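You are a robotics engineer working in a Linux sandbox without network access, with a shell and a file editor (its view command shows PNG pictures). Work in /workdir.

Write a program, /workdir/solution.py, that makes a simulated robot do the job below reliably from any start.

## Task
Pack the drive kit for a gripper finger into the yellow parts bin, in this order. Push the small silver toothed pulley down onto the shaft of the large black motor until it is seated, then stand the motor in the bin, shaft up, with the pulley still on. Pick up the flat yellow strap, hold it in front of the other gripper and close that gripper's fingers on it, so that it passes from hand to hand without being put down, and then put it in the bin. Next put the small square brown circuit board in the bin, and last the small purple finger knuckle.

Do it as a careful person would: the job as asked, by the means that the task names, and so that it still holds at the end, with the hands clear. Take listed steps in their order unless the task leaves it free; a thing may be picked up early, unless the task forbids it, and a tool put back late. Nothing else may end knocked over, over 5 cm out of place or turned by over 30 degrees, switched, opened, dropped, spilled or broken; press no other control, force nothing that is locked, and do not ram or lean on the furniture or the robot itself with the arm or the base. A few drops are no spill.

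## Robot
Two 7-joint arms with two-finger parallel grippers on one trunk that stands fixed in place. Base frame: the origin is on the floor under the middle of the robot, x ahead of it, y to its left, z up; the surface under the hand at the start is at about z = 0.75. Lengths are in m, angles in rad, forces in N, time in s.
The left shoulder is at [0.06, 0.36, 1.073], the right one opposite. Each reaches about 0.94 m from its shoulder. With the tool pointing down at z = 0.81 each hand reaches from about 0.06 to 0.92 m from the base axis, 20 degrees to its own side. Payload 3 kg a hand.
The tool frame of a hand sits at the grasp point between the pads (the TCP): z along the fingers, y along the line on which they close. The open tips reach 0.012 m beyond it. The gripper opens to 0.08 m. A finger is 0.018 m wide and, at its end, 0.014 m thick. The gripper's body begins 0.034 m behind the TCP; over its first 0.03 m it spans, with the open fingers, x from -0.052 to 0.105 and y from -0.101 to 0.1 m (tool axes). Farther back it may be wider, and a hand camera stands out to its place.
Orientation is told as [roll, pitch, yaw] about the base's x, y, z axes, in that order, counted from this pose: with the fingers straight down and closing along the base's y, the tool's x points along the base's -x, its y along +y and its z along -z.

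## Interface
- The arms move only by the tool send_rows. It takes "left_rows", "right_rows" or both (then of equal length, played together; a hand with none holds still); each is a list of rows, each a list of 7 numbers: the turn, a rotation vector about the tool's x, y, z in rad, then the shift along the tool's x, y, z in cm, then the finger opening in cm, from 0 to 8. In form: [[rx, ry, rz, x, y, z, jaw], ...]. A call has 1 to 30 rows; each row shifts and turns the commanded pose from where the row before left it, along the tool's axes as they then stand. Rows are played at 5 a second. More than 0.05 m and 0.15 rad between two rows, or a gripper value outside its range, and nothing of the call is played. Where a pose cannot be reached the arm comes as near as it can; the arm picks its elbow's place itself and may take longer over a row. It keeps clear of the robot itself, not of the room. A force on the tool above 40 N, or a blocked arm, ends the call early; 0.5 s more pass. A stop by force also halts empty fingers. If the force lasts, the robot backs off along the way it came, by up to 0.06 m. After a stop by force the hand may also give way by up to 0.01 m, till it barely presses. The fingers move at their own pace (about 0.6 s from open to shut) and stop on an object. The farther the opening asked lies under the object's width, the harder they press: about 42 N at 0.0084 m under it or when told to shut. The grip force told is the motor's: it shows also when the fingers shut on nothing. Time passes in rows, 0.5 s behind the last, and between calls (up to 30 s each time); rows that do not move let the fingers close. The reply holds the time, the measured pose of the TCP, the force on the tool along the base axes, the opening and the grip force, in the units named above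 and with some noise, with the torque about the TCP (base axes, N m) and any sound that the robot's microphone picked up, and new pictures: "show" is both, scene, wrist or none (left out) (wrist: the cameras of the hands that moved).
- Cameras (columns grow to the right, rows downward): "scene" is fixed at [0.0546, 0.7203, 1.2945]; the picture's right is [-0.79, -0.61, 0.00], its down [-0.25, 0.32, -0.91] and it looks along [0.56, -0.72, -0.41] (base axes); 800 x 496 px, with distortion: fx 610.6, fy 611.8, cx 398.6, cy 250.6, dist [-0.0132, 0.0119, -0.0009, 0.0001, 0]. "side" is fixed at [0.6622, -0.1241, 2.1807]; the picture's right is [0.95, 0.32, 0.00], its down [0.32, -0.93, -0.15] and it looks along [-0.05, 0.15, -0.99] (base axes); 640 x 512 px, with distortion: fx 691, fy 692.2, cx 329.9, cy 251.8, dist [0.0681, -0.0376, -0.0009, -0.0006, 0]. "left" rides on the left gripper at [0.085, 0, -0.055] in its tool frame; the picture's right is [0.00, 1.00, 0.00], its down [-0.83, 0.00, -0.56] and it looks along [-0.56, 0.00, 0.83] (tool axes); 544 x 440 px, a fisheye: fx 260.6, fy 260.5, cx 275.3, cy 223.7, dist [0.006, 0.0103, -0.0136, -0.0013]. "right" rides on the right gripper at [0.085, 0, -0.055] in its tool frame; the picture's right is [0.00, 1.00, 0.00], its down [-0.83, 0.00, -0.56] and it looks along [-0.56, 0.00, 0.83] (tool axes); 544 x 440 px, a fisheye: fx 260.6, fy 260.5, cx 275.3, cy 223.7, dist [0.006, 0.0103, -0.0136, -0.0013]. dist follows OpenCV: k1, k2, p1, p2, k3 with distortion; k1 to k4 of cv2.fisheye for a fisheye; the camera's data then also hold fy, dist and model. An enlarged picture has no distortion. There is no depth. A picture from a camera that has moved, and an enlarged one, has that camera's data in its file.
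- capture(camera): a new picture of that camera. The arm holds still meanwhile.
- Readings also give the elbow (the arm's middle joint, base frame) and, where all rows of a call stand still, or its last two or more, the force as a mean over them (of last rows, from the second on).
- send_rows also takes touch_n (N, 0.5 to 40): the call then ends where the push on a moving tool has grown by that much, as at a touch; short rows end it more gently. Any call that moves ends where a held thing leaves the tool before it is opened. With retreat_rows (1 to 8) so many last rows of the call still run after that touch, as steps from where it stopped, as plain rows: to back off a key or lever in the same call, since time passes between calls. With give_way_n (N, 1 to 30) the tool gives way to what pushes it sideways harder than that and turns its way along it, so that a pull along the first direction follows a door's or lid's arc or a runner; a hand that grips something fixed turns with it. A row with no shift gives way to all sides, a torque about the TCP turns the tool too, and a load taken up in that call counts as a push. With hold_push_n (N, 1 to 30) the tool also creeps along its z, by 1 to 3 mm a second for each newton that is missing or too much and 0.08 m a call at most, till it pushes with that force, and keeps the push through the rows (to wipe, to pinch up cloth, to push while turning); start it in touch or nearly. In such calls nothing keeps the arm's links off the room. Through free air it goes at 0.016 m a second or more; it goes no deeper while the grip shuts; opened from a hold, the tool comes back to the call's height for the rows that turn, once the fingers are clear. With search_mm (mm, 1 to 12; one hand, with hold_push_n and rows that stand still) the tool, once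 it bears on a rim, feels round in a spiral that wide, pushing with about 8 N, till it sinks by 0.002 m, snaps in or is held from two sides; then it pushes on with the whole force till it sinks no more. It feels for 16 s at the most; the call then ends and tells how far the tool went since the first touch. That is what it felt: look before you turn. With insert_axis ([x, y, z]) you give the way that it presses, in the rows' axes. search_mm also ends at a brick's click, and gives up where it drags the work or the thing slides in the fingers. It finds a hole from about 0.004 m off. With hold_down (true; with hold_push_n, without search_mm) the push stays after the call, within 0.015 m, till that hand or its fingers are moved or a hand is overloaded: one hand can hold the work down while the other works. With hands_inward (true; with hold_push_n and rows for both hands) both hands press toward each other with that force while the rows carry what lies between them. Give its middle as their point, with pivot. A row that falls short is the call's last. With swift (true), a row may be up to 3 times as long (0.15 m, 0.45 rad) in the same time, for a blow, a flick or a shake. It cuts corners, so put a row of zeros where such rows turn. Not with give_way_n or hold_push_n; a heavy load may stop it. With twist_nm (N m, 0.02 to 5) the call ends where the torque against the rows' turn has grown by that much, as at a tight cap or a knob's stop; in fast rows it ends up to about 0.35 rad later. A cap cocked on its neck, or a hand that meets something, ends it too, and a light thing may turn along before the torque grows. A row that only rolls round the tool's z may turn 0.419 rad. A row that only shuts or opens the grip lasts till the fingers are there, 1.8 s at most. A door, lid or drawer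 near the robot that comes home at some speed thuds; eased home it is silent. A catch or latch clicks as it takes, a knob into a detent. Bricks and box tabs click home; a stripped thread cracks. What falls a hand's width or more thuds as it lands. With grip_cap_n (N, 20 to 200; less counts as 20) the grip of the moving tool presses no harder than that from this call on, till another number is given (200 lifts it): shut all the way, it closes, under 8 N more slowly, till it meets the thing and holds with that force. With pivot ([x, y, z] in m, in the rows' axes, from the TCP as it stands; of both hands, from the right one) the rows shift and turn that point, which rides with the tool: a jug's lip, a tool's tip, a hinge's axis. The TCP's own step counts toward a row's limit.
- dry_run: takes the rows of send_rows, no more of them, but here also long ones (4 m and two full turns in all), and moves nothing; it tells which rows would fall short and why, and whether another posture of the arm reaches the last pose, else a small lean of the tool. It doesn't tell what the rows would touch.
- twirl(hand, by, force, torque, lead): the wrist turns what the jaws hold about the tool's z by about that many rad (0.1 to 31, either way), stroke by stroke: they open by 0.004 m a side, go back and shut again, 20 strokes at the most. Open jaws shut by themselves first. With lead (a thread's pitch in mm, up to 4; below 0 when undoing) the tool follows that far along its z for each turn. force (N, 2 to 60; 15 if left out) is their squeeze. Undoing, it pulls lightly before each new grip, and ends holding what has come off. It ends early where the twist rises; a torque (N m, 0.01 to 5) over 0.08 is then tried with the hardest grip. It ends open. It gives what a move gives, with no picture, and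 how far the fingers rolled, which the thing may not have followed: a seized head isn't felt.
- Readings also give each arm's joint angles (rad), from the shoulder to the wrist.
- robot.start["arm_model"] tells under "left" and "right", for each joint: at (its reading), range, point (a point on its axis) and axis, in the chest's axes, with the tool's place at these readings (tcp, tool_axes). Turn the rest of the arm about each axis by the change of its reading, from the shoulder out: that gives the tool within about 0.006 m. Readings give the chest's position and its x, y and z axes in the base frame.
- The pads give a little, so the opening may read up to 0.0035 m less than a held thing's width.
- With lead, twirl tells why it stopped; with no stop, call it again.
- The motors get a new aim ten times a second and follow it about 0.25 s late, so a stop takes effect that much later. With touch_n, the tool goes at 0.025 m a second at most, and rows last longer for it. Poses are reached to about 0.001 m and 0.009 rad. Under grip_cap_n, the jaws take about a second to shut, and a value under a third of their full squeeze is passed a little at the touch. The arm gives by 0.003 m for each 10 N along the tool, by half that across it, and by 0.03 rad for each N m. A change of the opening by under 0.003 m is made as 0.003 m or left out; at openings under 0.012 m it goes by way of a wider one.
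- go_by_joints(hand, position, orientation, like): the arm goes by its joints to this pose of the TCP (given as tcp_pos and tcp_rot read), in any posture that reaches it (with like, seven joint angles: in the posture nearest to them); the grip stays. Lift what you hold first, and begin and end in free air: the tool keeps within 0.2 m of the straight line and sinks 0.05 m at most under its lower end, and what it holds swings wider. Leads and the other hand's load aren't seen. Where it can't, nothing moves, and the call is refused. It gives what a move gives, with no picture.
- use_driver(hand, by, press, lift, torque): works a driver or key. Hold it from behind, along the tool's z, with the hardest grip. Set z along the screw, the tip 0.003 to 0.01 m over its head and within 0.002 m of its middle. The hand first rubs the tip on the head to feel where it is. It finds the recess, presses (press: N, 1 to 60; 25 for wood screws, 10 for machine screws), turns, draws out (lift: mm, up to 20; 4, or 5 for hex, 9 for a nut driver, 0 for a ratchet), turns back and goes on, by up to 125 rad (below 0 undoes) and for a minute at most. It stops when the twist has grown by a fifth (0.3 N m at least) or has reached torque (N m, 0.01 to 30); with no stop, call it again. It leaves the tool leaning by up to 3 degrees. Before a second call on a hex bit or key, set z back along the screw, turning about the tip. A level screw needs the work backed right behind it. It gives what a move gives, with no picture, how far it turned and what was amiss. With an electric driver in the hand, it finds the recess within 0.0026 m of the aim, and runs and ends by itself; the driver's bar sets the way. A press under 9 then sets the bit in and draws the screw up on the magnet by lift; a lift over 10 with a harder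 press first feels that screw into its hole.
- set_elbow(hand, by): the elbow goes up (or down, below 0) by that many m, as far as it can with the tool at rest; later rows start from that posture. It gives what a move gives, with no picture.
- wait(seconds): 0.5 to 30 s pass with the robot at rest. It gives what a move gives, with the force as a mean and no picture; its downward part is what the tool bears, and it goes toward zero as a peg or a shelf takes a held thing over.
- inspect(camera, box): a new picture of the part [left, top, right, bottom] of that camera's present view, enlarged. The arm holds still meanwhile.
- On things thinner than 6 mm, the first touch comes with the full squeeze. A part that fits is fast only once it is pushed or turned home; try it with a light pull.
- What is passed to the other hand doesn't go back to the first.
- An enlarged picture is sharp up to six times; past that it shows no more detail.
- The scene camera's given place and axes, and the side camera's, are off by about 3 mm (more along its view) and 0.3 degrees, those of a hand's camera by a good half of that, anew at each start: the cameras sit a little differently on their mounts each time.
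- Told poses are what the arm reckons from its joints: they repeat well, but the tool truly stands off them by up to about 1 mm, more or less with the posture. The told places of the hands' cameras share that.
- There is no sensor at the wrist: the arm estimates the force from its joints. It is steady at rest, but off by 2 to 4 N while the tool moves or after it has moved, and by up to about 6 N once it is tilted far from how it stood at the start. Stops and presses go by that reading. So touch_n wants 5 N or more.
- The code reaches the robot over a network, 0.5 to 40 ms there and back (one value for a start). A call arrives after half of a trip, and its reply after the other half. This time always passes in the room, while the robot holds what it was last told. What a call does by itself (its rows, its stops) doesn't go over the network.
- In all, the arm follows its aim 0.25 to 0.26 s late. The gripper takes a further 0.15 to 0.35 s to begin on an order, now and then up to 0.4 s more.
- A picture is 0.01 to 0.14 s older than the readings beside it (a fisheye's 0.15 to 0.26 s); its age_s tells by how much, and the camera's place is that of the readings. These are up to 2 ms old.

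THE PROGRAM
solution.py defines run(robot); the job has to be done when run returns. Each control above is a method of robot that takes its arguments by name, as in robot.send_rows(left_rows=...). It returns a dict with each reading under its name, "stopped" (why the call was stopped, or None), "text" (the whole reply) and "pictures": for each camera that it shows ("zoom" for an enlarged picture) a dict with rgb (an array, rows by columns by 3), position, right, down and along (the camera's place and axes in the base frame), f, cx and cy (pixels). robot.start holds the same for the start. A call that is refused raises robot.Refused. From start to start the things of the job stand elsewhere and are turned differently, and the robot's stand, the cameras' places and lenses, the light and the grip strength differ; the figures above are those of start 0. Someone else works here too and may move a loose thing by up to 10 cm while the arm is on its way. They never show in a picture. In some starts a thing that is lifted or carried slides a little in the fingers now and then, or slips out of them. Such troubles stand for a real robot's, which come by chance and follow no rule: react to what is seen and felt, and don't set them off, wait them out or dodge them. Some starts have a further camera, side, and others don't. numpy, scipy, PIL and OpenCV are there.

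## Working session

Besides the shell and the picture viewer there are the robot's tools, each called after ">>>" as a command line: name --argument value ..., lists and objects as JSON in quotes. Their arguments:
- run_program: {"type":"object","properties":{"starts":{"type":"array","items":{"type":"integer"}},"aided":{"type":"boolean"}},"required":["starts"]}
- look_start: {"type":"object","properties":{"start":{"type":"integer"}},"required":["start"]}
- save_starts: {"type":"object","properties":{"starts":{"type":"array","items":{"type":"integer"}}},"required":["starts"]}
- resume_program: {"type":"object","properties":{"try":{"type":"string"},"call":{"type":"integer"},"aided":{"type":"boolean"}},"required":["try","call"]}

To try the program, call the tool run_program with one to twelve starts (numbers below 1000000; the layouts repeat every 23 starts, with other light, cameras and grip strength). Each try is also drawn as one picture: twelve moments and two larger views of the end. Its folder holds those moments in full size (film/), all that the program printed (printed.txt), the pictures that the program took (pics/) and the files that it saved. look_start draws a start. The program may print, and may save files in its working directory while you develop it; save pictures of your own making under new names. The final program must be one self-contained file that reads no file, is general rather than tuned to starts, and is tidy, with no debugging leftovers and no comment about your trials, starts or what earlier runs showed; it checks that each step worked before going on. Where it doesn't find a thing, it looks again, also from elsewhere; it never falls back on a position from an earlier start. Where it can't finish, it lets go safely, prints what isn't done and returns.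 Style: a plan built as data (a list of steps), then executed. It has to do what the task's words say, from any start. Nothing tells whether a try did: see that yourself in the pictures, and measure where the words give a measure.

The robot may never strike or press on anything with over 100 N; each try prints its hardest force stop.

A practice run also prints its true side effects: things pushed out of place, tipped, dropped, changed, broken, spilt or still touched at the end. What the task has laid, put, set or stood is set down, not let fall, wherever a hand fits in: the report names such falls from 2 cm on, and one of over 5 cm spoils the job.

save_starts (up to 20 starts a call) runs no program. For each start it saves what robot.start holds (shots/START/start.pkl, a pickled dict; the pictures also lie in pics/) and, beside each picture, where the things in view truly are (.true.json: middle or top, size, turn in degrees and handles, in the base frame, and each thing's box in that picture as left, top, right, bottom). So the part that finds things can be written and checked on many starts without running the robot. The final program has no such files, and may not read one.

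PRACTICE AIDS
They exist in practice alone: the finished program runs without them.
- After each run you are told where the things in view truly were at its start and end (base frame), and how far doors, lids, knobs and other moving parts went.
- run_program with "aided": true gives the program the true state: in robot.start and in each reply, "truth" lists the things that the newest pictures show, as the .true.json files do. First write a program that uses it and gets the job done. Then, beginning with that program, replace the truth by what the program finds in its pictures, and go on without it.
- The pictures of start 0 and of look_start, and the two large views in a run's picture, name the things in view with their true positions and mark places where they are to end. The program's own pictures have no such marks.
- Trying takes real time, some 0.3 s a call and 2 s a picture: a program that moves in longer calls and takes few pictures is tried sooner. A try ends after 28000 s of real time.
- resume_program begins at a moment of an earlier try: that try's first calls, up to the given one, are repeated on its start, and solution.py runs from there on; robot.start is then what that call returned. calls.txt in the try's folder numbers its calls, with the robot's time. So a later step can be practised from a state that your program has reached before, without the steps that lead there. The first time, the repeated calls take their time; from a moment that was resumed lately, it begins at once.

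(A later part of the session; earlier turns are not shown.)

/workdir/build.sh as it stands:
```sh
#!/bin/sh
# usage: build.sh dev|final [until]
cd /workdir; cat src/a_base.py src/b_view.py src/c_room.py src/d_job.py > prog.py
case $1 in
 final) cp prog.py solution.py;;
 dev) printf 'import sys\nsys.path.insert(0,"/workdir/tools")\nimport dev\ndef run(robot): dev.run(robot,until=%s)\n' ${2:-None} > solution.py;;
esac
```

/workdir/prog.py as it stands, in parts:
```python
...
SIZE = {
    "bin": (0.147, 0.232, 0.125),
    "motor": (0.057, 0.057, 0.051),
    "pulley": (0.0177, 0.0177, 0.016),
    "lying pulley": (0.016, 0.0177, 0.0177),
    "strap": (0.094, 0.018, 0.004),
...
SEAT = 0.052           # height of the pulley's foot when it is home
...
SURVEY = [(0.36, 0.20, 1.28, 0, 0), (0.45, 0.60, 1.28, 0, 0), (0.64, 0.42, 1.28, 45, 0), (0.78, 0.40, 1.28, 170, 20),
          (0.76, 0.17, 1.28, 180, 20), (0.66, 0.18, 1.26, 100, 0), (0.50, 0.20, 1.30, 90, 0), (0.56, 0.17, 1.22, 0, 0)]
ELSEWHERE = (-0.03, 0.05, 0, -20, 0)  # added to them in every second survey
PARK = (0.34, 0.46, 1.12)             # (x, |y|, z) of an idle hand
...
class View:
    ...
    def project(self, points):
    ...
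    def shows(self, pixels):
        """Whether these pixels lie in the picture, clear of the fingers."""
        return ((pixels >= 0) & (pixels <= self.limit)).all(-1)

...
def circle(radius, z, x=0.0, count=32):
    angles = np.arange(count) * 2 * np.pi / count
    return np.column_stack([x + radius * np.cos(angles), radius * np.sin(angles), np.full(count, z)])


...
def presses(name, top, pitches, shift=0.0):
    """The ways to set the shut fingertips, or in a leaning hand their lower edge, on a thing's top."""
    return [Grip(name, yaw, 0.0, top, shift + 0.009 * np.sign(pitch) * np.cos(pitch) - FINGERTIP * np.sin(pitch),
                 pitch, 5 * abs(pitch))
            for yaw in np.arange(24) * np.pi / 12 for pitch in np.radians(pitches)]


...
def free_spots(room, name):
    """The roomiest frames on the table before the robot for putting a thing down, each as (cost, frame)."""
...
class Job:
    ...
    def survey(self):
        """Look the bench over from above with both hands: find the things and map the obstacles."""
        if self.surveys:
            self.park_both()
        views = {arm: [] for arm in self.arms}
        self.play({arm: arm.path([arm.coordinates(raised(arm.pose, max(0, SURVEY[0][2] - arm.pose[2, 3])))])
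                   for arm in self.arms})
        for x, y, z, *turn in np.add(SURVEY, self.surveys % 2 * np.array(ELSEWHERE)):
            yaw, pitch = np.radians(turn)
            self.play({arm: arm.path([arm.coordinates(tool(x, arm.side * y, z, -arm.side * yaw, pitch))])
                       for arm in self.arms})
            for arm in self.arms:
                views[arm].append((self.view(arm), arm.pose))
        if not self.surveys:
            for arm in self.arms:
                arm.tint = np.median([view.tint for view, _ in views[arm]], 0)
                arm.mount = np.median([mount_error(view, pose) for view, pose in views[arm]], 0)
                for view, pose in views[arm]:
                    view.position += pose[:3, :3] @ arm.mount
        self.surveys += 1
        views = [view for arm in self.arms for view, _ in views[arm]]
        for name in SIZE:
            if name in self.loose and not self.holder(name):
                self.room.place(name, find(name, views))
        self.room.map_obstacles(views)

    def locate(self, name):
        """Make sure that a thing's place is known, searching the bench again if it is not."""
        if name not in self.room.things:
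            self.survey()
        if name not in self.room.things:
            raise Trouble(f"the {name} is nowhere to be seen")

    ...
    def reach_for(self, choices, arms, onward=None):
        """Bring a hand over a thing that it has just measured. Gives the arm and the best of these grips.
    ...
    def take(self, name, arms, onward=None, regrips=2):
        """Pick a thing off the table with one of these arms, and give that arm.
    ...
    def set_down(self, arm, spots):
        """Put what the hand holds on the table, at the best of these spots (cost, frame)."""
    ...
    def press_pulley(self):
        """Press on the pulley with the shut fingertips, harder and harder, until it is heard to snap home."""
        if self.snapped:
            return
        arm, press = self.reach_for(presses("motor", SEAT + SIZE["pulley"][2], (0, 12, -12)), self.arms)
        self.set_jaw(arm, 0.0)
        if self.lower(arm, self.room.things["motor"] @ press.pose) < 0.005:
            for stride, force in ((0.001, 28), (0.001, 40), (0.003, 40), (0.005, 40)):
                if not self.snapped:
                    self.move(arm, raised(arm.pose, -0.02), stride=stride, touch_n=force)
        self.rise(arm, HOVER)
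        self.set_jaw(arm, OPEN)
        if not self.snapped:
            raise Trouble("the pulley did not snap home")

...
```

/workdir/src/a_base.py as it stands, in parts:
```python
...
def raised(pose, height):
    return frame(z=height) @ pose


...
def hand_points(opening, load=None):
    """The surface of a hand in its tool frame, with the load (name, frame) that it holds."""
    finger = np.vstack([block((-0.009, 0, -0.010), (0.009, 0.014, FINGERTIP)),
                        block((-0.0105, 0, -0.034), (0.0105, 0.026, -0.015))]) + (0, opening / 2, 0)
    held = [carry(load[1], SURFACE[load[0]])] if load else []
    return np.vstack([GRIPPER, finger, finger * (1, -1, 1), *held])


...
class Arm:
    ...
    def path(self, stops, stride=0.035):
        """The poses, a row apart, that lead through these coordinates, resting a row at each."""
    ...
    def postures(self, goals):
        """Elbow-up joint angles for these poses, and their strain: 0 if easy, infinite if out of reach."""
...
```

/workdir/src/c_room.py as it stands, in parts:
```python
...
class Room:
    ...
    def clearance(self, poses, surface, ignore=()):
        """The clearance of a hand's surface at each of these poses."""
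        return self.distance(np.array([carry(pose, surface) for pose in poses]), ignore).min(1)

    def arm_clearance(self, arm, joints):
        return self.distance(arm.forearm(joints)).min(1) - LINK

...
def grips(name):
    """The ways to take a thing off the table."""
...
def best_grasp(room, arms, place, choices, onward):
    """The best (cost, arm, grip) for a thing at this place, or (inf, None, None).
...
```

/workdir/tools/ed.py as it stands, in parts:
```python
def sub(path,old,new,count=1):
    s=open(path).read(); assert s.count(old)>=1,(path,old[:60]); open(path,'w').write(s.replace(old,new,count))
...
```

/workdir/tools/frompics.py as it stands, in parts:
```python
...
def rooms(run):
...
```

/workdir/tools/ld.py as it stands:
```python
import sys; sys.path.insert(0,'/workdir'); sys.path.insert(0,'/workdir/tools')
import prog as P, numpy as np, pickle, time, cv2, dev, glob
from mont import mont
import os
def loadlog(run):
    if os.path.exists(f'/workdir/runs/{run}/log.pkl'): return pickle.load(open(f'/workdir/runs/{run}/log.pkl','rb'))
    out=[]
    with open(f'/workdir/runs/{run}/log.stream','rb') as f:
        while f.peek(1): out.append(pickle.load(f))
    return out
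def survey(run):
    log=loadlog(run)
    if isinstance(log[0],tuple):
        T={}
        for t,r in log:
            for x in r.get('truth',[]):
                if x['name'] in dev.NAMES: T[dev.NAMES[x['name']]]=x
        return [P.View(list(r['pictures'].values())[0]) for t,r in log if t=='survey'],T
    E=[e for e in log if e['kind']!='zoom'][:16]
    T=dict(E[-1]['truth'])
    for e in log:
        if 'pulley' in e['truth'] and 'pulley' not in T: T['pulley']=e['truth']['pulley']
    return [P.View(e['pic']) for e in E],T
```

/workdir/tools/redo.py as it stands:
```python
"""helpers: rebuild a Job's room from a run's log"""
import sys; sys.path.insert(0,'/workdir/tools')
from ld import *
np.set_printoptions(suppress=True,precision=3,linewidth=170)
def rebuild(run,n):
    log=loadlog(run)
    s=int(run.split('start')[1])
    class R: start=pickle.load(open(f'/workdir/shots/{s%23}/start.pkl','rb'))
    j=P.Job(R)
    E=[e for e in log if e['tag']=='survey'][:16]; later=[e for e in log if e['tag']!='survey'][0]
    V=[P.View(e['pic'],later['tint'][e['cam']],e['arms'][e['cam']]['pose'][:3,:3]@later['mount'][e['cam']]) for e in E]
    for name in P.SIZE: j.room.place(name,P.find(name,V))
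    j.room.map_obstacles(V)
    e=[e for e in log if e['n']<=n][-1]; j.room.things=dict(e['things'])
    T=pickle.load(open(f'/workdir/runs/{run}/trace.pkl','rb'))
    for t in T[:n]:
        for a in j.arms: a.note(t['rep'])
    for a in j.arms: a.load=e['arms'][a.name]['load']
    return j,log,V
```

View /workdir/v/maps476.png

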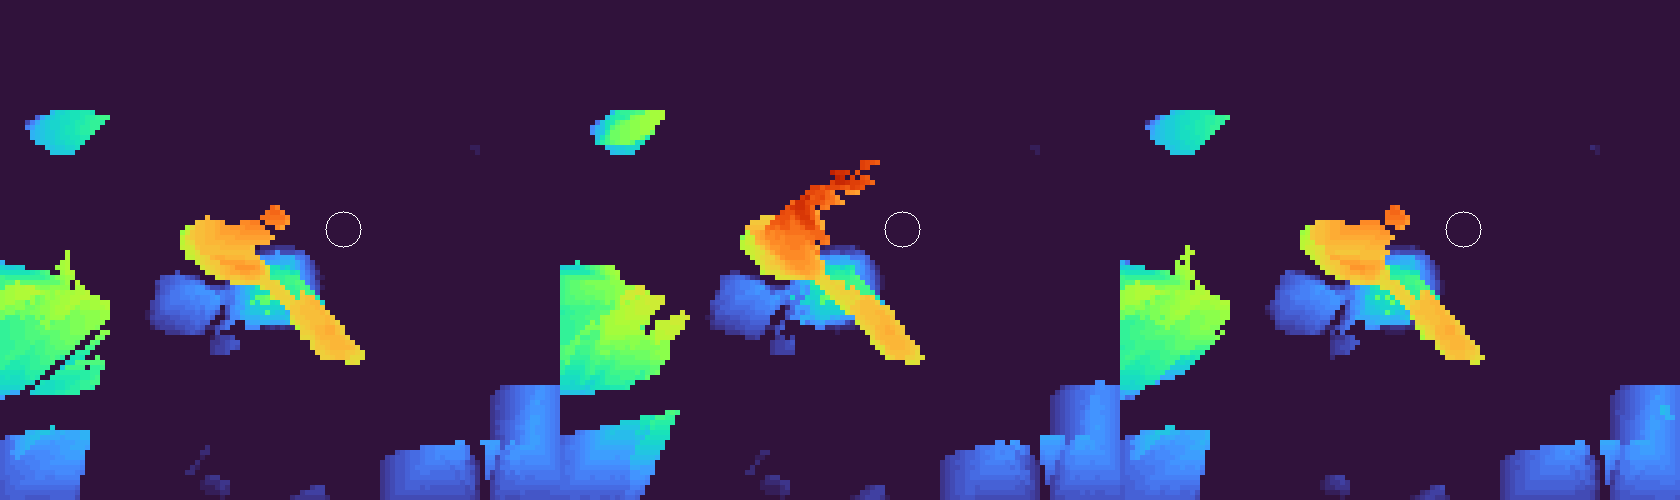

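View /workdir/v/l476.png

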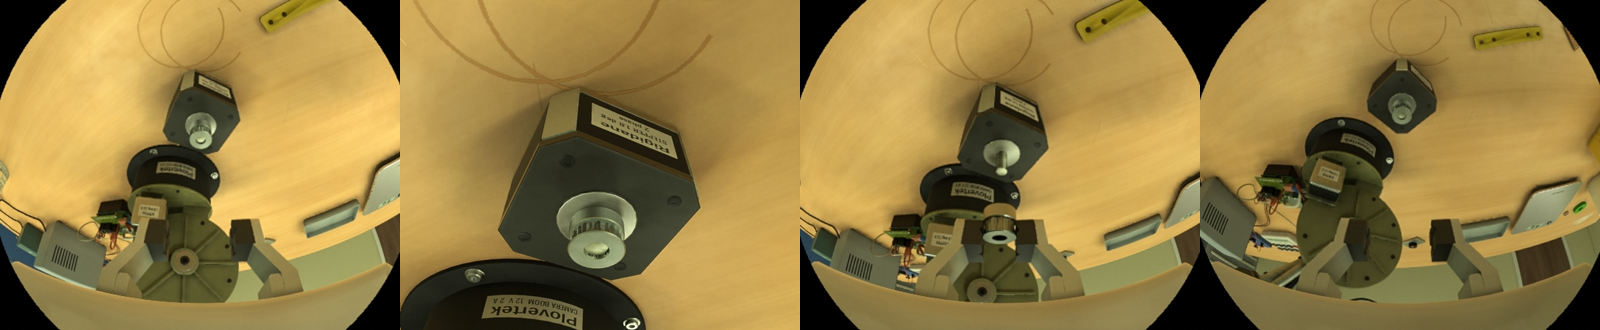

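```bash
cd /workdir; cat runs/036_start474/printed.txt; cat > /tmp/t2.py <<'E'
import sys; sys.path.insert(0,'/workdir/tools')
from frompics import *
js=rooms('036_start474'); ims=[]
for j in js:
    print({n:np.round(p[:2,3],3).tolist() for n,p in j.room.things.items()})
    if 'knuckle' not in j.room.things: continue
    for n in('motor','pulley','strap','board'): j.room.things.pop(n,None)
    m=j.room.things['knuckle']; ch=P.grips('knuckle'); poses=[m@g.pose for g in ch]
    c,a,g=P.best_grasp(j.room,j.arms,m,ch,None); print('  best',c,a and a.name, g and g.style)
    for arm in j.arms:
      for h in(0,.1):
        q,s=arm.postures([P.raised(p,h) for p in poses]); print('  links',arm.name,h,np.round(j.room.arm_clearance(arm,q)*1000).astype(int),s.round(1))
    print('  hand',np.round([j.room.clearance([P.raised(p,h) for h in np.linspace(0,.1,6)],P.hand_points(.032),('knuckle',)).min()*1000 for p in poses]).astype(int))
    solid=j.room.gap<0; H=(solid*np.arange(1,59)).max(2)*4
    im=cv2.applyColorMap(H.astype(np.uint8),cv2.COLORMAP_TURBO); im=cv2.resize(im,None,fx=4,fy=4,interpolation=0)
    u=(m[:2,3]-j.room.CORNER[:2])/.008*4+2; cv2.circle(im,(int(u[1]),int(u[0])),8,(255,255,255),1); ims.append(im[:,:520])
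cv2.imwrite('v/maps474.png',np.hstack(ims))
E
OMP_NUM_THREADS=4 python /tmp/t2.py
```

```text
done: survey the bench
done: slide the pulley onto the motor's shaft
done: press the pulley home
stand the motor in the bin: the motor slipped out of the right hand
done: stand the motor in the bin
done: pass the strap from hand to hand
done: put the strap in the bin
done: put the circuit board in the bin
put the knuckle in the bin: found no way to get at the knuckle
done: put the knuckle in the bin
{'bin': [0.757, 0.158], 'motor': [0.647, -0.359], 'pulley': [0.68, -0.151], 'strap': [0.613, -0.226], 'board': [0.464, -0.112], 'knuckle': [0.652, 0.012]}
  best 1.4317202806472777 right (0.014, 0.0015, 0.0, np.float64(0.0), False)
  links left 0 [39 30 57 19 45 60 44 82] [inf inf inf inf  0.  0.  0.  0.]
  links left 0.1 [138 121 266  99 263 263 129 258] [inf inf inf inf  0.  0.  0.  0.]
  links right 0 [ 94  83 105  72  94 105  83 116] [0.  0.  0.  0.  0.6 0.1 inf 0. ]
  links right 0.1 [253 261 240 264 253 240 261 226] [0.  0.  0.  0.  0.6 0.2 inf 0. ]
  hand [ 6  0 27  0  0  0  0  0]
{'bin': [0.757, 0.158], 'motor': [0.656, -0.314], 'strap': [0.612, -0.226], 'board': [0.464, -0.112], 'knuckle': [0.651, 0.011]}
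  best 2.331593621570805 right (0.014, 0.0015, 0.0, np.float64(-0.20943951023931956), False)
  links left 0 [39 30 57 20 46 60 44 83] [inf inf inf inf  0.  0.  0.  0.]
  links left 0.1 [138 121 225  99 221 228 130 234] [inf inf inf inf  0.  0.  0.  0.]
  links right 0 [ 94  84 105  73  95 105  84 116] [0.  0.  0.  0.  0.6 0.1 inf 0. ]
  links right 0.1 [215 240 191 235 215 191 240 171] [0.  0.  0.  0.  0.6 0.2 inf 0. ]
  hand [ 0 -4  8 -4  0  0 -4  0]
{'bin': [0.757, 0.158], 'motor': [0.746, 0.191], 'knuckle': [0.653, 0.012]}
  best 1.6566370614359172 right (0.014, 0.0015, 0.0, np.float64(-0.20943951023931956), False)
  links left 0 [39 31 57 25 45 59 44 82] [inf inf inf inf  0.  0.  0.  0.]
  links left 0.1 [138 122 266 102 263 264 129 260] [inf inf inf inf  0.  0.  0.  0.]
  links right 0 [ 94  84 104  74  94 104  85 115] [0.  0.  0.  0.  0.5 0.  inf 0. ]
  links right 0.1 [253 260 239 262 253 239 260 222] [0.  0.  0.  0.  0.5 0.1 inf 0. ]
  hand [ 2  0 24  0  0  0  0  0]
```

View /workdir/v/maps474.png

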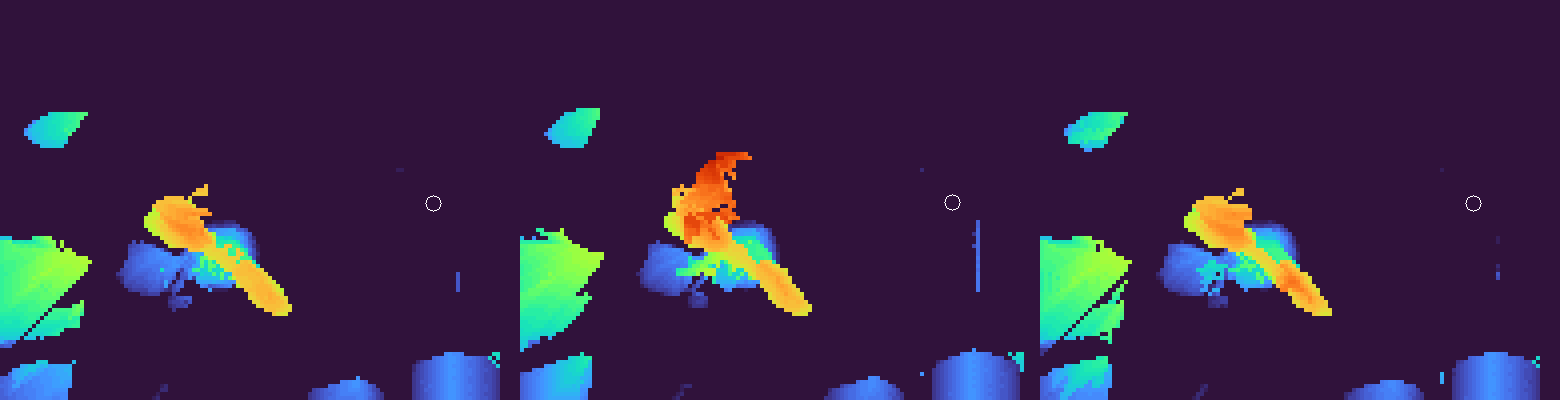

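```bash
cd /workdir; cat > /tmp/t3.py <<'E'
import glob,pickle,numpy as np
for f in sorted(glob.glob('runs/*/trace.pkl')):
    try: T=pickle.load(open(f,'rb'))
    except Exception as e: continue
    for i,t in enumerate(T):
        s=t['rep'].get('stopped') or ''
        if 'left the tool' in s and 'injected' not in s:
            for a,l in t.get('loads',{}).items():
                if l and f'{a}_tcp_pos' in t['rep']:
                    k=i
                    while k>0 and T[k-1].get('loads',{}).get(a): k-=1
                    p0=[u['rep'][f'{a}_tcp_pos'] for u in T[:k+1] if f'{a}_tcp_pos' in u['rep']][-1]
                    print(f[5:17],l[0],a[0],'at',np.round(t['rep'][f'{a}_tcp_pos'],3),'taken at',np.round(p0,3),f"after {t['t']-T[k]['t']:.1f}s")
E
python /tmp/t3.py; grep -l "slipped" runs/*/printed.txt | wc -l; grep -h -o "the [a-z ]* slipped out" runs/0{2[7-9],3[0-6]}_*/printed.txt | sort | uniq -c
```

```text
013_start46/ pulley r at [ 0.678 -0.048  0.867] taken at [ 0.678 -0.048  0.867] after 0.0s
013_start52/ board r at [ 0.73  -0.088  0.863] taken at [ 0.73  -0.088  0.863] after 0.0s
013_start68/ motor l at [0.6   0.053 0.884] taken at [0.6   0.053 0.884] after 0.0s
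013_start68/ board l at [0.787 0.07  0.836] taken at [0.46  0.081 0.862] after 14.6s
019_start52/ motor l at [ 0.596 -0.178  0.955] taken at [ 0.568 -0.262  0.839] after 3.2s
019_start68/ board l at [0.637 0.076 0.955] taken at [0.45  0.085 0.772] after 11.8s
020_start112 pulley l at [ 0.678 -0.051  0.806] taken at [ 0.678 -0.051  0.806] after 0.0s
020_start112 board l at [0.559 0.128 0.9  ] taken at [0.437 0.015 0.769] after 9.1s
022_start303 board l at [ 0.521 -0.015  0.954] taken at [ 0.488 -0.056  0.772] after 9.0s
022_start304 pulley l at [ 0.709 -0.045  0.905] taken at [ 0.68  -0.051  0.808] after 4.1s
022_start305 motor l at [ 0.569 -0.262  0.936] taken at [ 0.569 -0.263  0.839] after 1.6s
022_start305 board r at [ 0.612 -0.145  0.803] taken at [ 0.732 -0.091  0.802] after 5.6s
022_start307 motor r at [ 0.699 -0.183  0.955] taken at [ 0.696 -0.222  0.838] after 2.2s
023_start306 pulley r at [ 0.63  -0.05   0.806] taken at [ 0.63  -0.05   0.806] after 0.0s
023_start400 motor l at [ 0.525 -0.171  0.837] taken at [ 0.525 -0.171  0.837] after 0.0s
025_start330 pulley r at [ 0.592 -0.23   0.863] taken at [ 0.538 -0.234  0.806] after 3.9s
025_start330 board r at [ 0.578 -0.293  0.827] taken at [ 0.569 -0.35   0.769] after 8.5s
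025_start400 board l at [0.607 0.03  0.955] taken at [ 0.526 -0.003  0.769] after 10.9s
025_start405 motor r at [ 0.643 -0.36   0.84 ] taken at [ 0.643 -0.36   0.84 ] after 0.0s
025_start405 motor r at [ 0.642 -0.361  0.84 ] taken at [ 0.642 -0.361  0.84 ] after 0.0s
31
      1 the board slipped out
      2 the motor slipped out
```

```bash
cd /workdir; cat tools/ed.py; cat tools/pre.py; cat v/dev_trouble.json
```

```text
def sub(path,old,new,count=1):
    s=open(path).read(); assert s.count(old)>=1,(path,old[:60]); open(path,'w').write(s.replace(old,new,count))
def between(path,start,end,new):
    s=open(path).read(); i=s.index(start); j=s.index(end,i); open(path,'w').write(s[:i]+new+s[j:])
A,B,C,D=['/workdir/src/'+n for n in('a_base.py','b_view.py','c_room.py','d_job.py')]
"""practice only: make trouble on purpose before a step"""
import numpy as np, os
def rng(): return np.random.default_rng(int(os.getcwd().split('start')[-1].split('_')[0]))
def topple(P,job,spy,photos=0,at=None):
    r=rng(); arm=job.take('pulley',job.arms)
    spots=[s for c,s in P.free_spots(job.room,'pulley')]
    for _ in range(200):
        s=spots[r.integers(min(8,len(spots)))] if at is None else P.frame(*(job.room.things['motor'][:2,3]+r.normal(size=2)*0+at),.75)
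        g=P.tool(*s[:2,3],.75+.037,r.uniform(0,6.3),np.radians(66))
        if np.isfinite(P.approach_cost(job.room,arm,[g],[P.hand_points(.04)],())[0]): break
    job.travel(arm,P.raised(g,.05)); job.lower(arm,g); p=P.standing(arm.pose@arm.load[1]); job.let_go(arm,.04); job.rise(arm,.1)
    job.travel(arm,P.tool(*p[:2,3],.88,0)); job.view(arm)
    print('TOPPLED',spy.truth['pulley'])
    c=spy.truth['pulley']['centre']; p=P.frame(c[0],c[1],.75); job.room.things['pulley']=p
    for k in range(photos):
        g=P.tool(c[0],c[1],.865,k*2*np.pi/photos+.3,np.radians(-22)*(k%2))
        if np.isfinite(P.approach_cost(job.room,arm,[g],[P.hand_points(.08)],(),.01)[0]):
            spy.tag='lying'; job.travel(arm,g); job.enlarge(arm,job.view(arm),'pulley',p); spy.tag=''
{"watch":[306],"drop_from":400,"drop":{"pulley":20,"motor":26,"strap":70,"board":28,"knuckle":28},"pre":{"326":[1,"topple",0],"327":[1,"topple",0],"328":[1,"topple",0],"329":[1,"topple",0],"330":[1,"topple",0]}}
```

```bash
cd /workdir; cat > /tmp/t4.py <<'E'
import glob,pickle,numpy as np
for f in sorted(glob.glob('runs/*/trace.pkl')):
    try: T=pickle.load(open(f,'rb'))
    except Exception as e: continue
    for i,t in enumerate(T):
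        s=t['rep'].get('stopped') or ''
        if 'left the tool' in s:
            for a,l in t.get('loads',{}).items():
                if l and l[0]=='motor' and f'{a}_tcp_pos' in t['rep']:
                    nxt=[u['truth']['motor'] for u in T[i+1:] if 'motor' in u.get('truth',{})]
                    print(f[5:17],'inj' if 'injected' in s else 'nat','tcp',np.round(t['rep'][f'{a}_tcp_pos'],3),'->',nxt and (nxt[0]['centre'],nxt[0].get('tilt')))
E
python /tmp/t4.py; grep -l "motor slipped" runs/*/printed.txt | while read f; do echo $f $(grep -c "NOT done" $f); done
```

```text
013_start68/ nat tcp [0.6   0.053 0.884] -> ([0.604, 0.059, 0.775], 0)
019_start52/ nat tcp [ 0.596 -0.178  0.955] -> ([0.581, -0.206, 0.775], 0)
022_start305 nat tcp [ 0.569 -0.262  0.936] -> ([0.567, -0.267, 0.775], 0)
022_start307 nat tcp [ 0.699 -0.183  0.955] -> ([0.69, -0.211, 0.775], 0)
023_start400 inj tcp [ 0.57  -0.113  0.965] -> ([0.529, -0.17, 0.775], 0)
023_start400 nat tcp [ 0.525 -0.171  0.837] -> ([0.526, -0.167, 0.775], 0)
023_start401 inj tcp [0.722 0.066 0.964] -> ([0.699, 0.068, 0.779], 0)
023_start402 inj tcp [ 0.621 -0.034  0.964] -> ([0.585, -0.133, 0.775], 0)
023_start403 inj tcp [ 0.534 -0.196  0.965] -> ([0.506, -0.252, 0.775], 0)
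023_start404 inj tcp [0.611 0.132 0.965] -> ([0.635, 0.066, 0.783], 90)
023_start405 inj tcp [0.643 0.122 0.965] -> ([0.598, 0.1, 0.775], 0)
023_start406 inj tcp [ 0.557 -0.109  0.965] -> ([0.557, -0.113, 0.775], 0)
023_start407 inj tcp [ 0.521 -0.28   0.965] -> ([0.516, -0.298, 0.775], 0)
025_start400 inj tcp [ 0.527 -0.172  0.952] -> ([0.53, -0.201, 0.775], 0)
025_start402 inj tcp [ 0.622 -0.034  0.966] -> ([0.611, -0.114, 0.775], 0)
025_start405 nat tcp [ 0.643 -0.36   0.84 ] -> ([0.64, -0.356, 0.775], 0)
025_start405 nat tcp [ 0.642 -0.361  0.84 ] -> ([0.638, -0.359, 0.775], 0)
025_start405 inj tcp [0.643 0.123 0.965] -> ([0.462, 0.067, 0.783], 90)
026_start402 inj tcp [ 0.621 -0.033  0.965] -> ([0.613, -0.118, 0.775], 0)
runs/013_start68/printed.txt 1
runs/019_start52/printed.txt 0
runs/021_start208/printed.txt 0
runs/022_start305/printed.txt 0
runs/022_start307/printed.txt 0
runs/023_start400/printed.txt 1
runs/023_start401/printed.txt 0
runs/023_start402/printed.txt 1
runs/023_start403/printed.txt 0
runs/023_start404/printed.txt 1
runs/023_start405/printed.txt 1
runs/023_start406/printed.txt 0
runs/023_start407/printed.txt 0
runs/025_start400/printed.txt 0
runs/025_start402/printed.txt 1
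runs/025_start405/printed.txt 1
runs/026_start402/printed.txt 0
runs/030_start228/printed.txt 0
runs/036_start474/printed.txt 0
```

```bash
cd /workdir; cp -r src v/src_036; cat > /tmp/e.py <<'E'
import sys; sys.path.insert(0,'/workdir/tools')
from ed import *
sub(A,"# added to them in every second survey","# added to them in every third survey")
sub(D,"np.add(SURVEY, self.surveys % 2 * np.array(ELSEWHERE))","np.add(SURVEY, ELSEWHERE if self.surveys % 3 == 2 else 0)")
sub(D,'''        """Press on the pulley with the shut fingertips, harder and harder, until it is heard to snap home."""
        if self.snapped:
            return
        arm, press = self.reach_for(presses("motor", SEAT + SIZE["pulley"][2], (0, 12, -12)), self.arms)
''','''        """Press on the pulley with the shut fingertips, harder and harder, until it is heard to snap home.

        Where no hand can get over the pulley, the motor is first moved into the open.
        """
        if self.snapped:
            return
        self.locate("motor")
        ways = presses("motor", SEAT + SIZE["pulley"][2], (0, 12, -12))
        if not best_grasp(self.room, self.arms, self.room.things["motor"], ways, None)[1]:
            self.set_down(self.take("motor", self.arms), free_spots(self.room, "motor"))
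        arm, press = self.reach_for(ways, self.arms)
''')
E
python /tmp/e.py
cat >> tools/pre.py <<'E'
def nopress(P,job,spy):
    '''the first choice of a press pose comes out empty'''
    real=P.best_grasp
    def once(room,arms,place,choices,onward):
        P.best_grasp=real; print('FORCED no press'); return np.inf,None,None
    P.best_grasp=once
E
echo '{"watch":[],"drop_from":100000,"drop":{},"pre":{"499":[2,"nopress"],"497":[2,"nopress"],"490":[2,"nopress"]}}' > v/dev.json
./build.sh dev 5; diff v/good_036.py prog.py
```

```text
78c78
< ELSEWHERE = (-0.03, 0.05, 0, -20, 0)  # added to them in every second survey
---
> ELSEWHERE = (-0.03, 0.05, 0, -20, 0)  # added to them in every third survey
1226c1226
<         for x, y, z, *turn in np.add(SURVEY, self.surveys % 2 * np.array(ELSEWHERE)):
---
>         for x, y, z, *turn in np.add(SURVEY, ELSEWHERE if self.surveys % 3 == 2 else 0):
1466c1466,1469
<         """Press on the pulley with the shut fingertips, harder and harder, until it is heard to snap home."""
---
>         """Press on the pulley with the shut fingertips, harder and harder, until it is heard to snap home.
> 
>         Where no hand can get over the pulley, the motor is first moved into the open.
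>         """
1469c1472,1476
<         arm, press = self.reach_for(presses("motor", SEAT + SIZE["pulley"][2], (0, 12, -12)), self.arms)
---
>         self.locate("motor")
>         ways = presses("motor", SEAT + SIZE["pulley"][2], (0, 12, -12))
>         if not best_grasp(self.room, self.arms, self.room.things["motor"], ways, None)[1]:
>             self.set_down(self.take("motor", self.arms), free_spots(self.room, "motor"))
>         arm, press = self.reach_for(ways, self.arms)
```

>>> run_program --starts '[499,497,490]' --aided true

```text
start 499: the program ran to its end; ended at 278 s after 166 calls; force stops 0; side effects: none; picture: runs/037_start499/film.png
truly, at the start (base frame, m): large stepper motor shaft middle [0.614, -0.302, 0.809], turned to -0.0 degrees (shut 0.0, open 360.0); large stepper motor middle [0.618, -0.3, 0.775], turned 33.0 degrees; spares bin top [0.683, 0.166, 0.754], turned 67.0 degrees; yellow motor strap middle [0.565, -0.166, 0.752], turned 100.0 degrees; parts bin middle [0.683, 0.166, 0.812], turned 67.0 degrees; brown prototype board middle [0.547, -0.055, 0.752], turned -51.0 degrees; small purple finger knuckle middle [0.445, -0.017, 0.756], turned -125.0 degrees; boom forearm middle [0.667, -0.458, 1.056], turned to 0.0 degrees (shut 0.0, open 25.0); boom signal wire middle [0.685, -0.383, 0.98]; boom servo wire middle [0.697, -0.388, 0.966]; camera head middle [0.793, -0.314, 1.034], turned to 0.0 degrees (shut 0.0, open 40.0); boom video cable middle [0.731, -0.394, 0.98]; camera head lead middle [0.776, -0.362, 1.01]; boom upper link middle [0.662, -0.489, 0.987], turned to -0.0 degrees (shut 0.0, open 20.0); lens focus ring middle [0.822, -0.277, 1.041], turned to 0.0 degrees (shut 0.0, open 120.0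); boom turntable middle [0.707, -0.399, 0.852], turned to -0.0 degrees (shut 0.0, open 20.0)
truly, at the end (base frame, m): large stepper motor shaft middle [0.683, 0.135, 0.813], turned to 0.0 degrees (shut 0.0, open 360.0); large stepper motor middle [0.682, 0.131, 0.779], turned -112.0 degrees; spares bin top [0.683, 0.166, 0.754], turned 67.0 degrees; yellow motor strap middle [0.565, -0.166, 0.752], turned 100.0 degrees; parts bin middle [0.683, 0.166, 0.813], turned 67.0 degrees; brown prototype board middle [0.547, -0.055, 0.752], turned -51.0 degrees; small purple finger knuckle middle [0.445, -0.017, 0.756], turned -125.0 degrees; boom forearm middle [0.667, -0.458, 1.056], turned to 0.0 degrees (shut 0.0, open 25.0); bottle cap middle [0.46, -0.75, 0.966], turned 90.0 degrees; boom upper link middle [0.662, -0.489, 0.987], turned to -0.0 degrees (shut 0.0, open 20.0); boom signal wire middle [0.685, -0.383, 0.98]; boom servo wire middle [0.697, -0.388, 0.966]; boom video cable middle [0.731, -0.394, 0.98]; water bottle middle [0.46, -0.75, 0.854], turned 90.0 degrees; press lever middle [0.766, 0.48, 1.031], turned to -0.0 degrees (shut 0.0, open 125.0)
truly, parts that move: large stepper motor shaft turns from 0 (shut) to 360 (open) degrees: -0 at the start, -0 to -0 on the way, 0 at the end; boom forearm turns from 0 (shut) to 25 (open) degrees: 0 at the start, 0 to 0 on the way, 0 at the end; camera head turns from 0 (shut) to 40 (open) degrees: 0 at the start, 0 to 0 on the way, 0 at the end; boom upper link turns from 0 (shut) to 20 (open) degrees: -0 at the start, -0 to -0 on the way, -0 at the end; lens focus ring turns from 0 (shut) to 120 (open) degrees: 0 at the start, 0 to 0 on the way, 0 at the end; boom turntable turns from 0 (shut) to 20 (open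) degrees: -0 at the start, -0 to -0 on the way, -0 at the end; press lever turns from 0 (shut) to 125 (open) degrees: -0 at the start, -0 to -0 on the way, -0 at the end; parts scale tare button slides from 0 (shut) to 2 (open) mm: -0 at the start, -0 to -0 on the way, -0 at the end
#41 slide the pulley onto the motor's shaft: found no way to get at the motor
FORCED no press
#166 sim 278s real 342s cpu 57s 343MB

start 497: the program ran to its end; ended at 229 s after 133 calls; force stops 0; side effects: none; picture: runs/037_start497/film.png
truly, at the start (base frame, m): large stepper motor shaft middle [0.646, -0.359, 0.809], turned to -0.0 degrees (shut 0.0, open 360.0); large stepper motor middle [0.643, -0.356, 0.775], turned 136.0 degrees; spares bin top [0.756, 0.159, 0.754], turned -92.0 degrees; yellow motor strap middle [0.613, -0.225, 0.752], turned -88.0 degrees; parts bin middle [0.756, 0.159, 0.812], turned -92.0 degrees; brown prototype board middle [0.464, -0.111, 0.752], turned 116.0 degrees; small purple finger knuckle middle [0.652, 0.015, 0.756], turned 113.0 degrees; boom forearm middle [0.717, -0.458, 1.056], turned to 0.0 degrees (shut 0.0, open 25.0); boom signal wire middle [0.735, -0.383, 0.98]; boom upper link middle [0.712, -0.489, 0.987], turned to -0.0 degrees (shut 0.0, open 20.0); boom servo wire middle [0.747, -0.388, 0.966]; press lever middle [0.816, 0.48, 1.031], turned to -0.0 degrees (shut 0.0, open 125.0); boom video cable middle [0.781, -0.394, 0.98]; black cable clip middle [0.585, -0.054, 0.755], turned 63.0 degrees; camera head lead middle [0.826, -0.362, 1.01]
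truly, at the end (base frame, m): large stepper motor shaft middle [0.748, 0.191, 0.813], turned to 0.0 degrees (shut 0.0, open 360.0); large stepper motor middle [0.747, 0.186, 0.779], turned -91.0 degrees; spares bin top [0.756, 0.159, 0.754], turned -92.0 degrees; yellow motor strap middle [0.613, -0.225, 0.752], turned -88.0 degrees; parts bin middle [0.756, 0.159, 0.813], turned -92.0 degrees; brown prototype board middle [0.464, -0.111, 0.752], turned 116.0 degrees; small purple finger knuckle middle [0.652, 0.015, 0.756], turned 113.0 degrees; bottle cap middle [0.51, -0.75, 0.966], turned 90.0 degrees; boom forearm middle [0.717, -0.458, 1.056], turned to 0.0 degrees (shut 0.0, open 25.0); boom upper link middle [0.712, -0.489, 0.987], turned to -0.0 degrees (shut 0.0, open 20.0); boom signal wire middle [0.735, -0.383, 0.98]; water bottle middle [0.51, -0.75, 0.854], turned 90.0 degrees; boom servo wire middle [0.747, -0.388, 0.966]
truly, parts that move: large stepper motor shaft turns from 0 (shut) to 360 (open) degrees: -0 at the start, -0 to -0 on the way, 0 at the end; boom forearm turns from 0 (shut) to 25 (open) degrees: 0 at the start, 0 to 0 on the way, 0 at the end; boom upper link turns from 0 (shut) to 20 (open) degrees: -0 at the start, -0 to -0 on the way, -0 at the end; press lever turns from 0 (shut) to 125 (open) degrees: -0 at the start, -0 to -0 on the way, -0 at the end; camera head turns from 0 (shut) to 40 (open) degrees: 0 at the start, 0 to 0 on the way, 0 at the end; lens focus ring turns from 0 (shut) to 120 (open) degrees: 0 at the start, 0 to 0 on the way, 0 at the end; boom turntable turns from 0 (shut) to 20 (open) degrees: -0 at the start, -0 to -0 on the way, -0 at the end; press ram slides from 0 (shut) to 34 (open) mm: 0 at the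 start, 0 to 0 on the way, 0 at the end
FORCED no press
#133 sim 229s real 301s cpu 27s 327MB

start 490: the program ran to its end; ended at 195 s after 120 calls; force stops 0; side effects: none; picture: runs/037_start490/film.png
truly, at the start (base frame, m): large stepper motor shaft middle [0.599, -0.124, 0.809], turned to -0.0 degrees (shut 0.0, open 360.0); large stepper motor middle [0.598, -0.119, 0.775], turned 106.0 degrees; spares bin top [0.649, 0.22, 0.754], turned -84.0 degrees; yellow motor strap middle [0.48, -0.141, 0.752], turned 145.0 degrees; parts bin middle [0.649, 0.22, 0.812], turned -84.0 degrees; brown prototype board middle [0.615, 0.011, 0.752], turned -131.0 degrees; small purple finger knuckle middle [0.576, 0.379, 0.756], turned 80.0 degrees; boom forearm middle [0.667, -0.358, 1.056], turned to 0.0 degrees (shut 0.0, open 25.0); boom signal wire middle [0.685, -0.283, 0.98]; boom servo wire middle [0.697, -0.288, 0.966]; boom video cable middle [0.731, -0.294, 0.98]; camera head lead middle [0.776, -0.262, 1.01]; camera head middle [0.793, -0.213, 1.034], turned to 0.0 degrees (shut 0.0, open 40.0); boom upper link middle [0.662, -0.389, 0.987], turned to -0.0 degrees (shut 0.0, open 20.0); lens focus ring middle [0.822, -0.177, 1.041], turned to 0.0 degrees (shut 0.0, open 120.0); boom turntable middle [0.707, -0.299, 0.852], turned to -0.0 degrees (shut 0.0, open 20.0)
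truly, at the end (base frame, m): large stepper motor shaft middle [0.637, 0.242, 0.813], turned to -0.0 degrees (shut 0.0, open 360.0); large stepper motor middle [0.632, 0.241, 0.779], turned -174.0 degrees; spares bin top [0.649, 0.22, 0.754], turned -84.0 degrees; yellow motor strap middle [0.48, -0.141, 0.752], turned 145.0 degrees; parts bin middle [0.649, 0.22, 0.813], turned -84.0 degrees; brown prototype board middle [0.615, 0.011, 0.752], turned -131.0 degrees; small purple finger knuckle middle [0.576, 0.379, 0.756], turned 80.0 degrees; bottle cap middle [0.46, -0.65, 0.966], turned 90.0 degrees; boom forearm middle [0.667, -0.358, 1.056], turned to 0.0 degrees (shut 0.0, open 25.0); boom upper link middle [0.662, -0.389, 0.987], turned to -0.0 degrees (shut 0.0, open 20.0); water bottle middle [0.46, -0.65, 0.854], turned 90.0 degrees; boom signal wire middle [0.685, -0.283, 0.98]; boom servo wire middle [0.697, -0.288, 0.966]; boom video cable middle [0.731, -0.294, 0.98]
truly, parts that move: large stepper motor shaft turns from 0 (shut) to 360 (open) degrees: -0 at the start, -0 to -0 on the way, -0 at the end; boom forearm turns from 0 (shut) to 25 (open) degrees: 0 at the start, 0 to 0 on the way, 0 at the end; camera head turns from 0 (shut) to 40 (open) degrees: 0 at the start, 0 to 0 on the way, 0 at the end; boom upper link turns from 0 (shut) to 20 (open) degrees: -0 at the start, -0 to -0 on the way, -0 at the end; lens focus ring turns from 0 (shut) to 120 (open) degrees: 0 at the start, 0 to 0 on the way, 0 at the end; boom turntable turns from 0 (shut) to 20 (open) degrees: -0 at the start, -0 to -0 on the way, -0 at the end; press lever turns from 0 (shut) to 125 (open) degrees: -0 at the start, -0 to -0 on the way, -0 at the end; press ram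 slides from 0 (shut) to 34 (open) mm: 0 at the start, 0 to 0 on the way, 0 at the end
FORCED no press
#120 sim 195s real 250s cpu 29s 314MB
```

```bash
cd /workdir; cat runs/037_start499/full.txt | cut -c1-200; cat > /tmp/t5.py <<'E'
import sys; sys.path.insert(0,'/workdir/tools')
from redo import *
j,log,V=rebuild('037_start499',41)
E=[e for e in log if e['tag']=='survey'][:16]
solid=j.room.gap<0; C=np.argwhere(solid)*.008+j.room.CORNER
G=C[(C[:,2]>1.0)&(C[:,0]<.63)&(C[:,1]>-.45)&(C[:,1]<0)]
print(len(G),G.min(0),G.max(0))
ims=[]
for e,v in zip(E,V):
    if e['cam']!='right': continue
    im=e['pic']['rgb'][...,::-1].copy(); px=v.project(G); ok=v.shows(px)
    for u in px[::2].astype(int): cv2.circle(im,tuple(map(int,u)),1,(255,0,255),-1)
    print(np.round(v.position,2),ok.mean().round(2)); ims.append(cv2.resize(im,(408,330)))
cv2.imwrite('v/ghost.png',np.vstack([np.hstack(ims[:4]),np.hstack(ims[4:])]))
E
OMP_NUM_THREADS=4 python /tmp/t5.py
```

```text
[43s #41]    survey bin[1.3 2.2 0] motor[-0.4 1.3 -1] ? strap[-0.8 0.5 1] board[0.3 1.0 1] knuckle[-0.3 1.4 2]
[43s #41] done: survey the bench
[43s #41] slide the pulley onto the motor's shaft: found no way to get at the motor
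[121s #85]    survey bin[1.0 2.4 0] motor[-0.6 1.5 -1] ? strap[-1.1 0.8 0] board[0.3 0.9 -0] knuckle[-0.9 1.2 3]
[140s #90]        right pulley[0.0 1.3 -5]
[156s #99]        pulley r  [-0.2  0.6  8. ] tilt -0 depth 12.0 moved [-0.2  0.6  0. ] err [-1.   0.9  0. ]
[160s #103]        right motor[-0.3 2.1 0]
[162s #106]        pulley r  [-0.1  1.3  8.1] tilt -0 depth 11.9 moved [0.1 0.8 0.1] err [-0.5  2.   0.3]
[168s #109]        thread True 3 calls 6s [-0.8 -0.1 -1.3]
[172s #114]        right motor[-0.3 2.1 0]
[172s #114] done: slide the pulley onto the motor's shaft
[172s #114] done: pre
[176s #118]        right motor[1.1 2.9 0]
[205s #134]        right motor[-0.2 0.5 0]
[222s #141] done: press the pulley home
[235s #146]        left motor[1.0 0.9 -0]
[268s #159]    release motor left centre -1
[274s #165] done: stand the motor in the bin
[278s #166] sim 278s real 342s cpu 57s 343MB
176 [ 0.554 -0.45   1.066] [ 0.626 -0.322  1.178]
[ 0.27 -0.2   1.34] 0.0
[ 0.36 -0.6   1.34] 1.0
[ 0.58 -0.48  1.34] 1.0
[ 0.84 -0.41  1.37] 0.0
[ 0.82 -0.17  1.37] 0.0
[ 0.68 -0.27  1.32] 0.13
[ 0.5  -0.29  1.36] 0.11
[ 0.47 -0.17  1.28] 1.0
```

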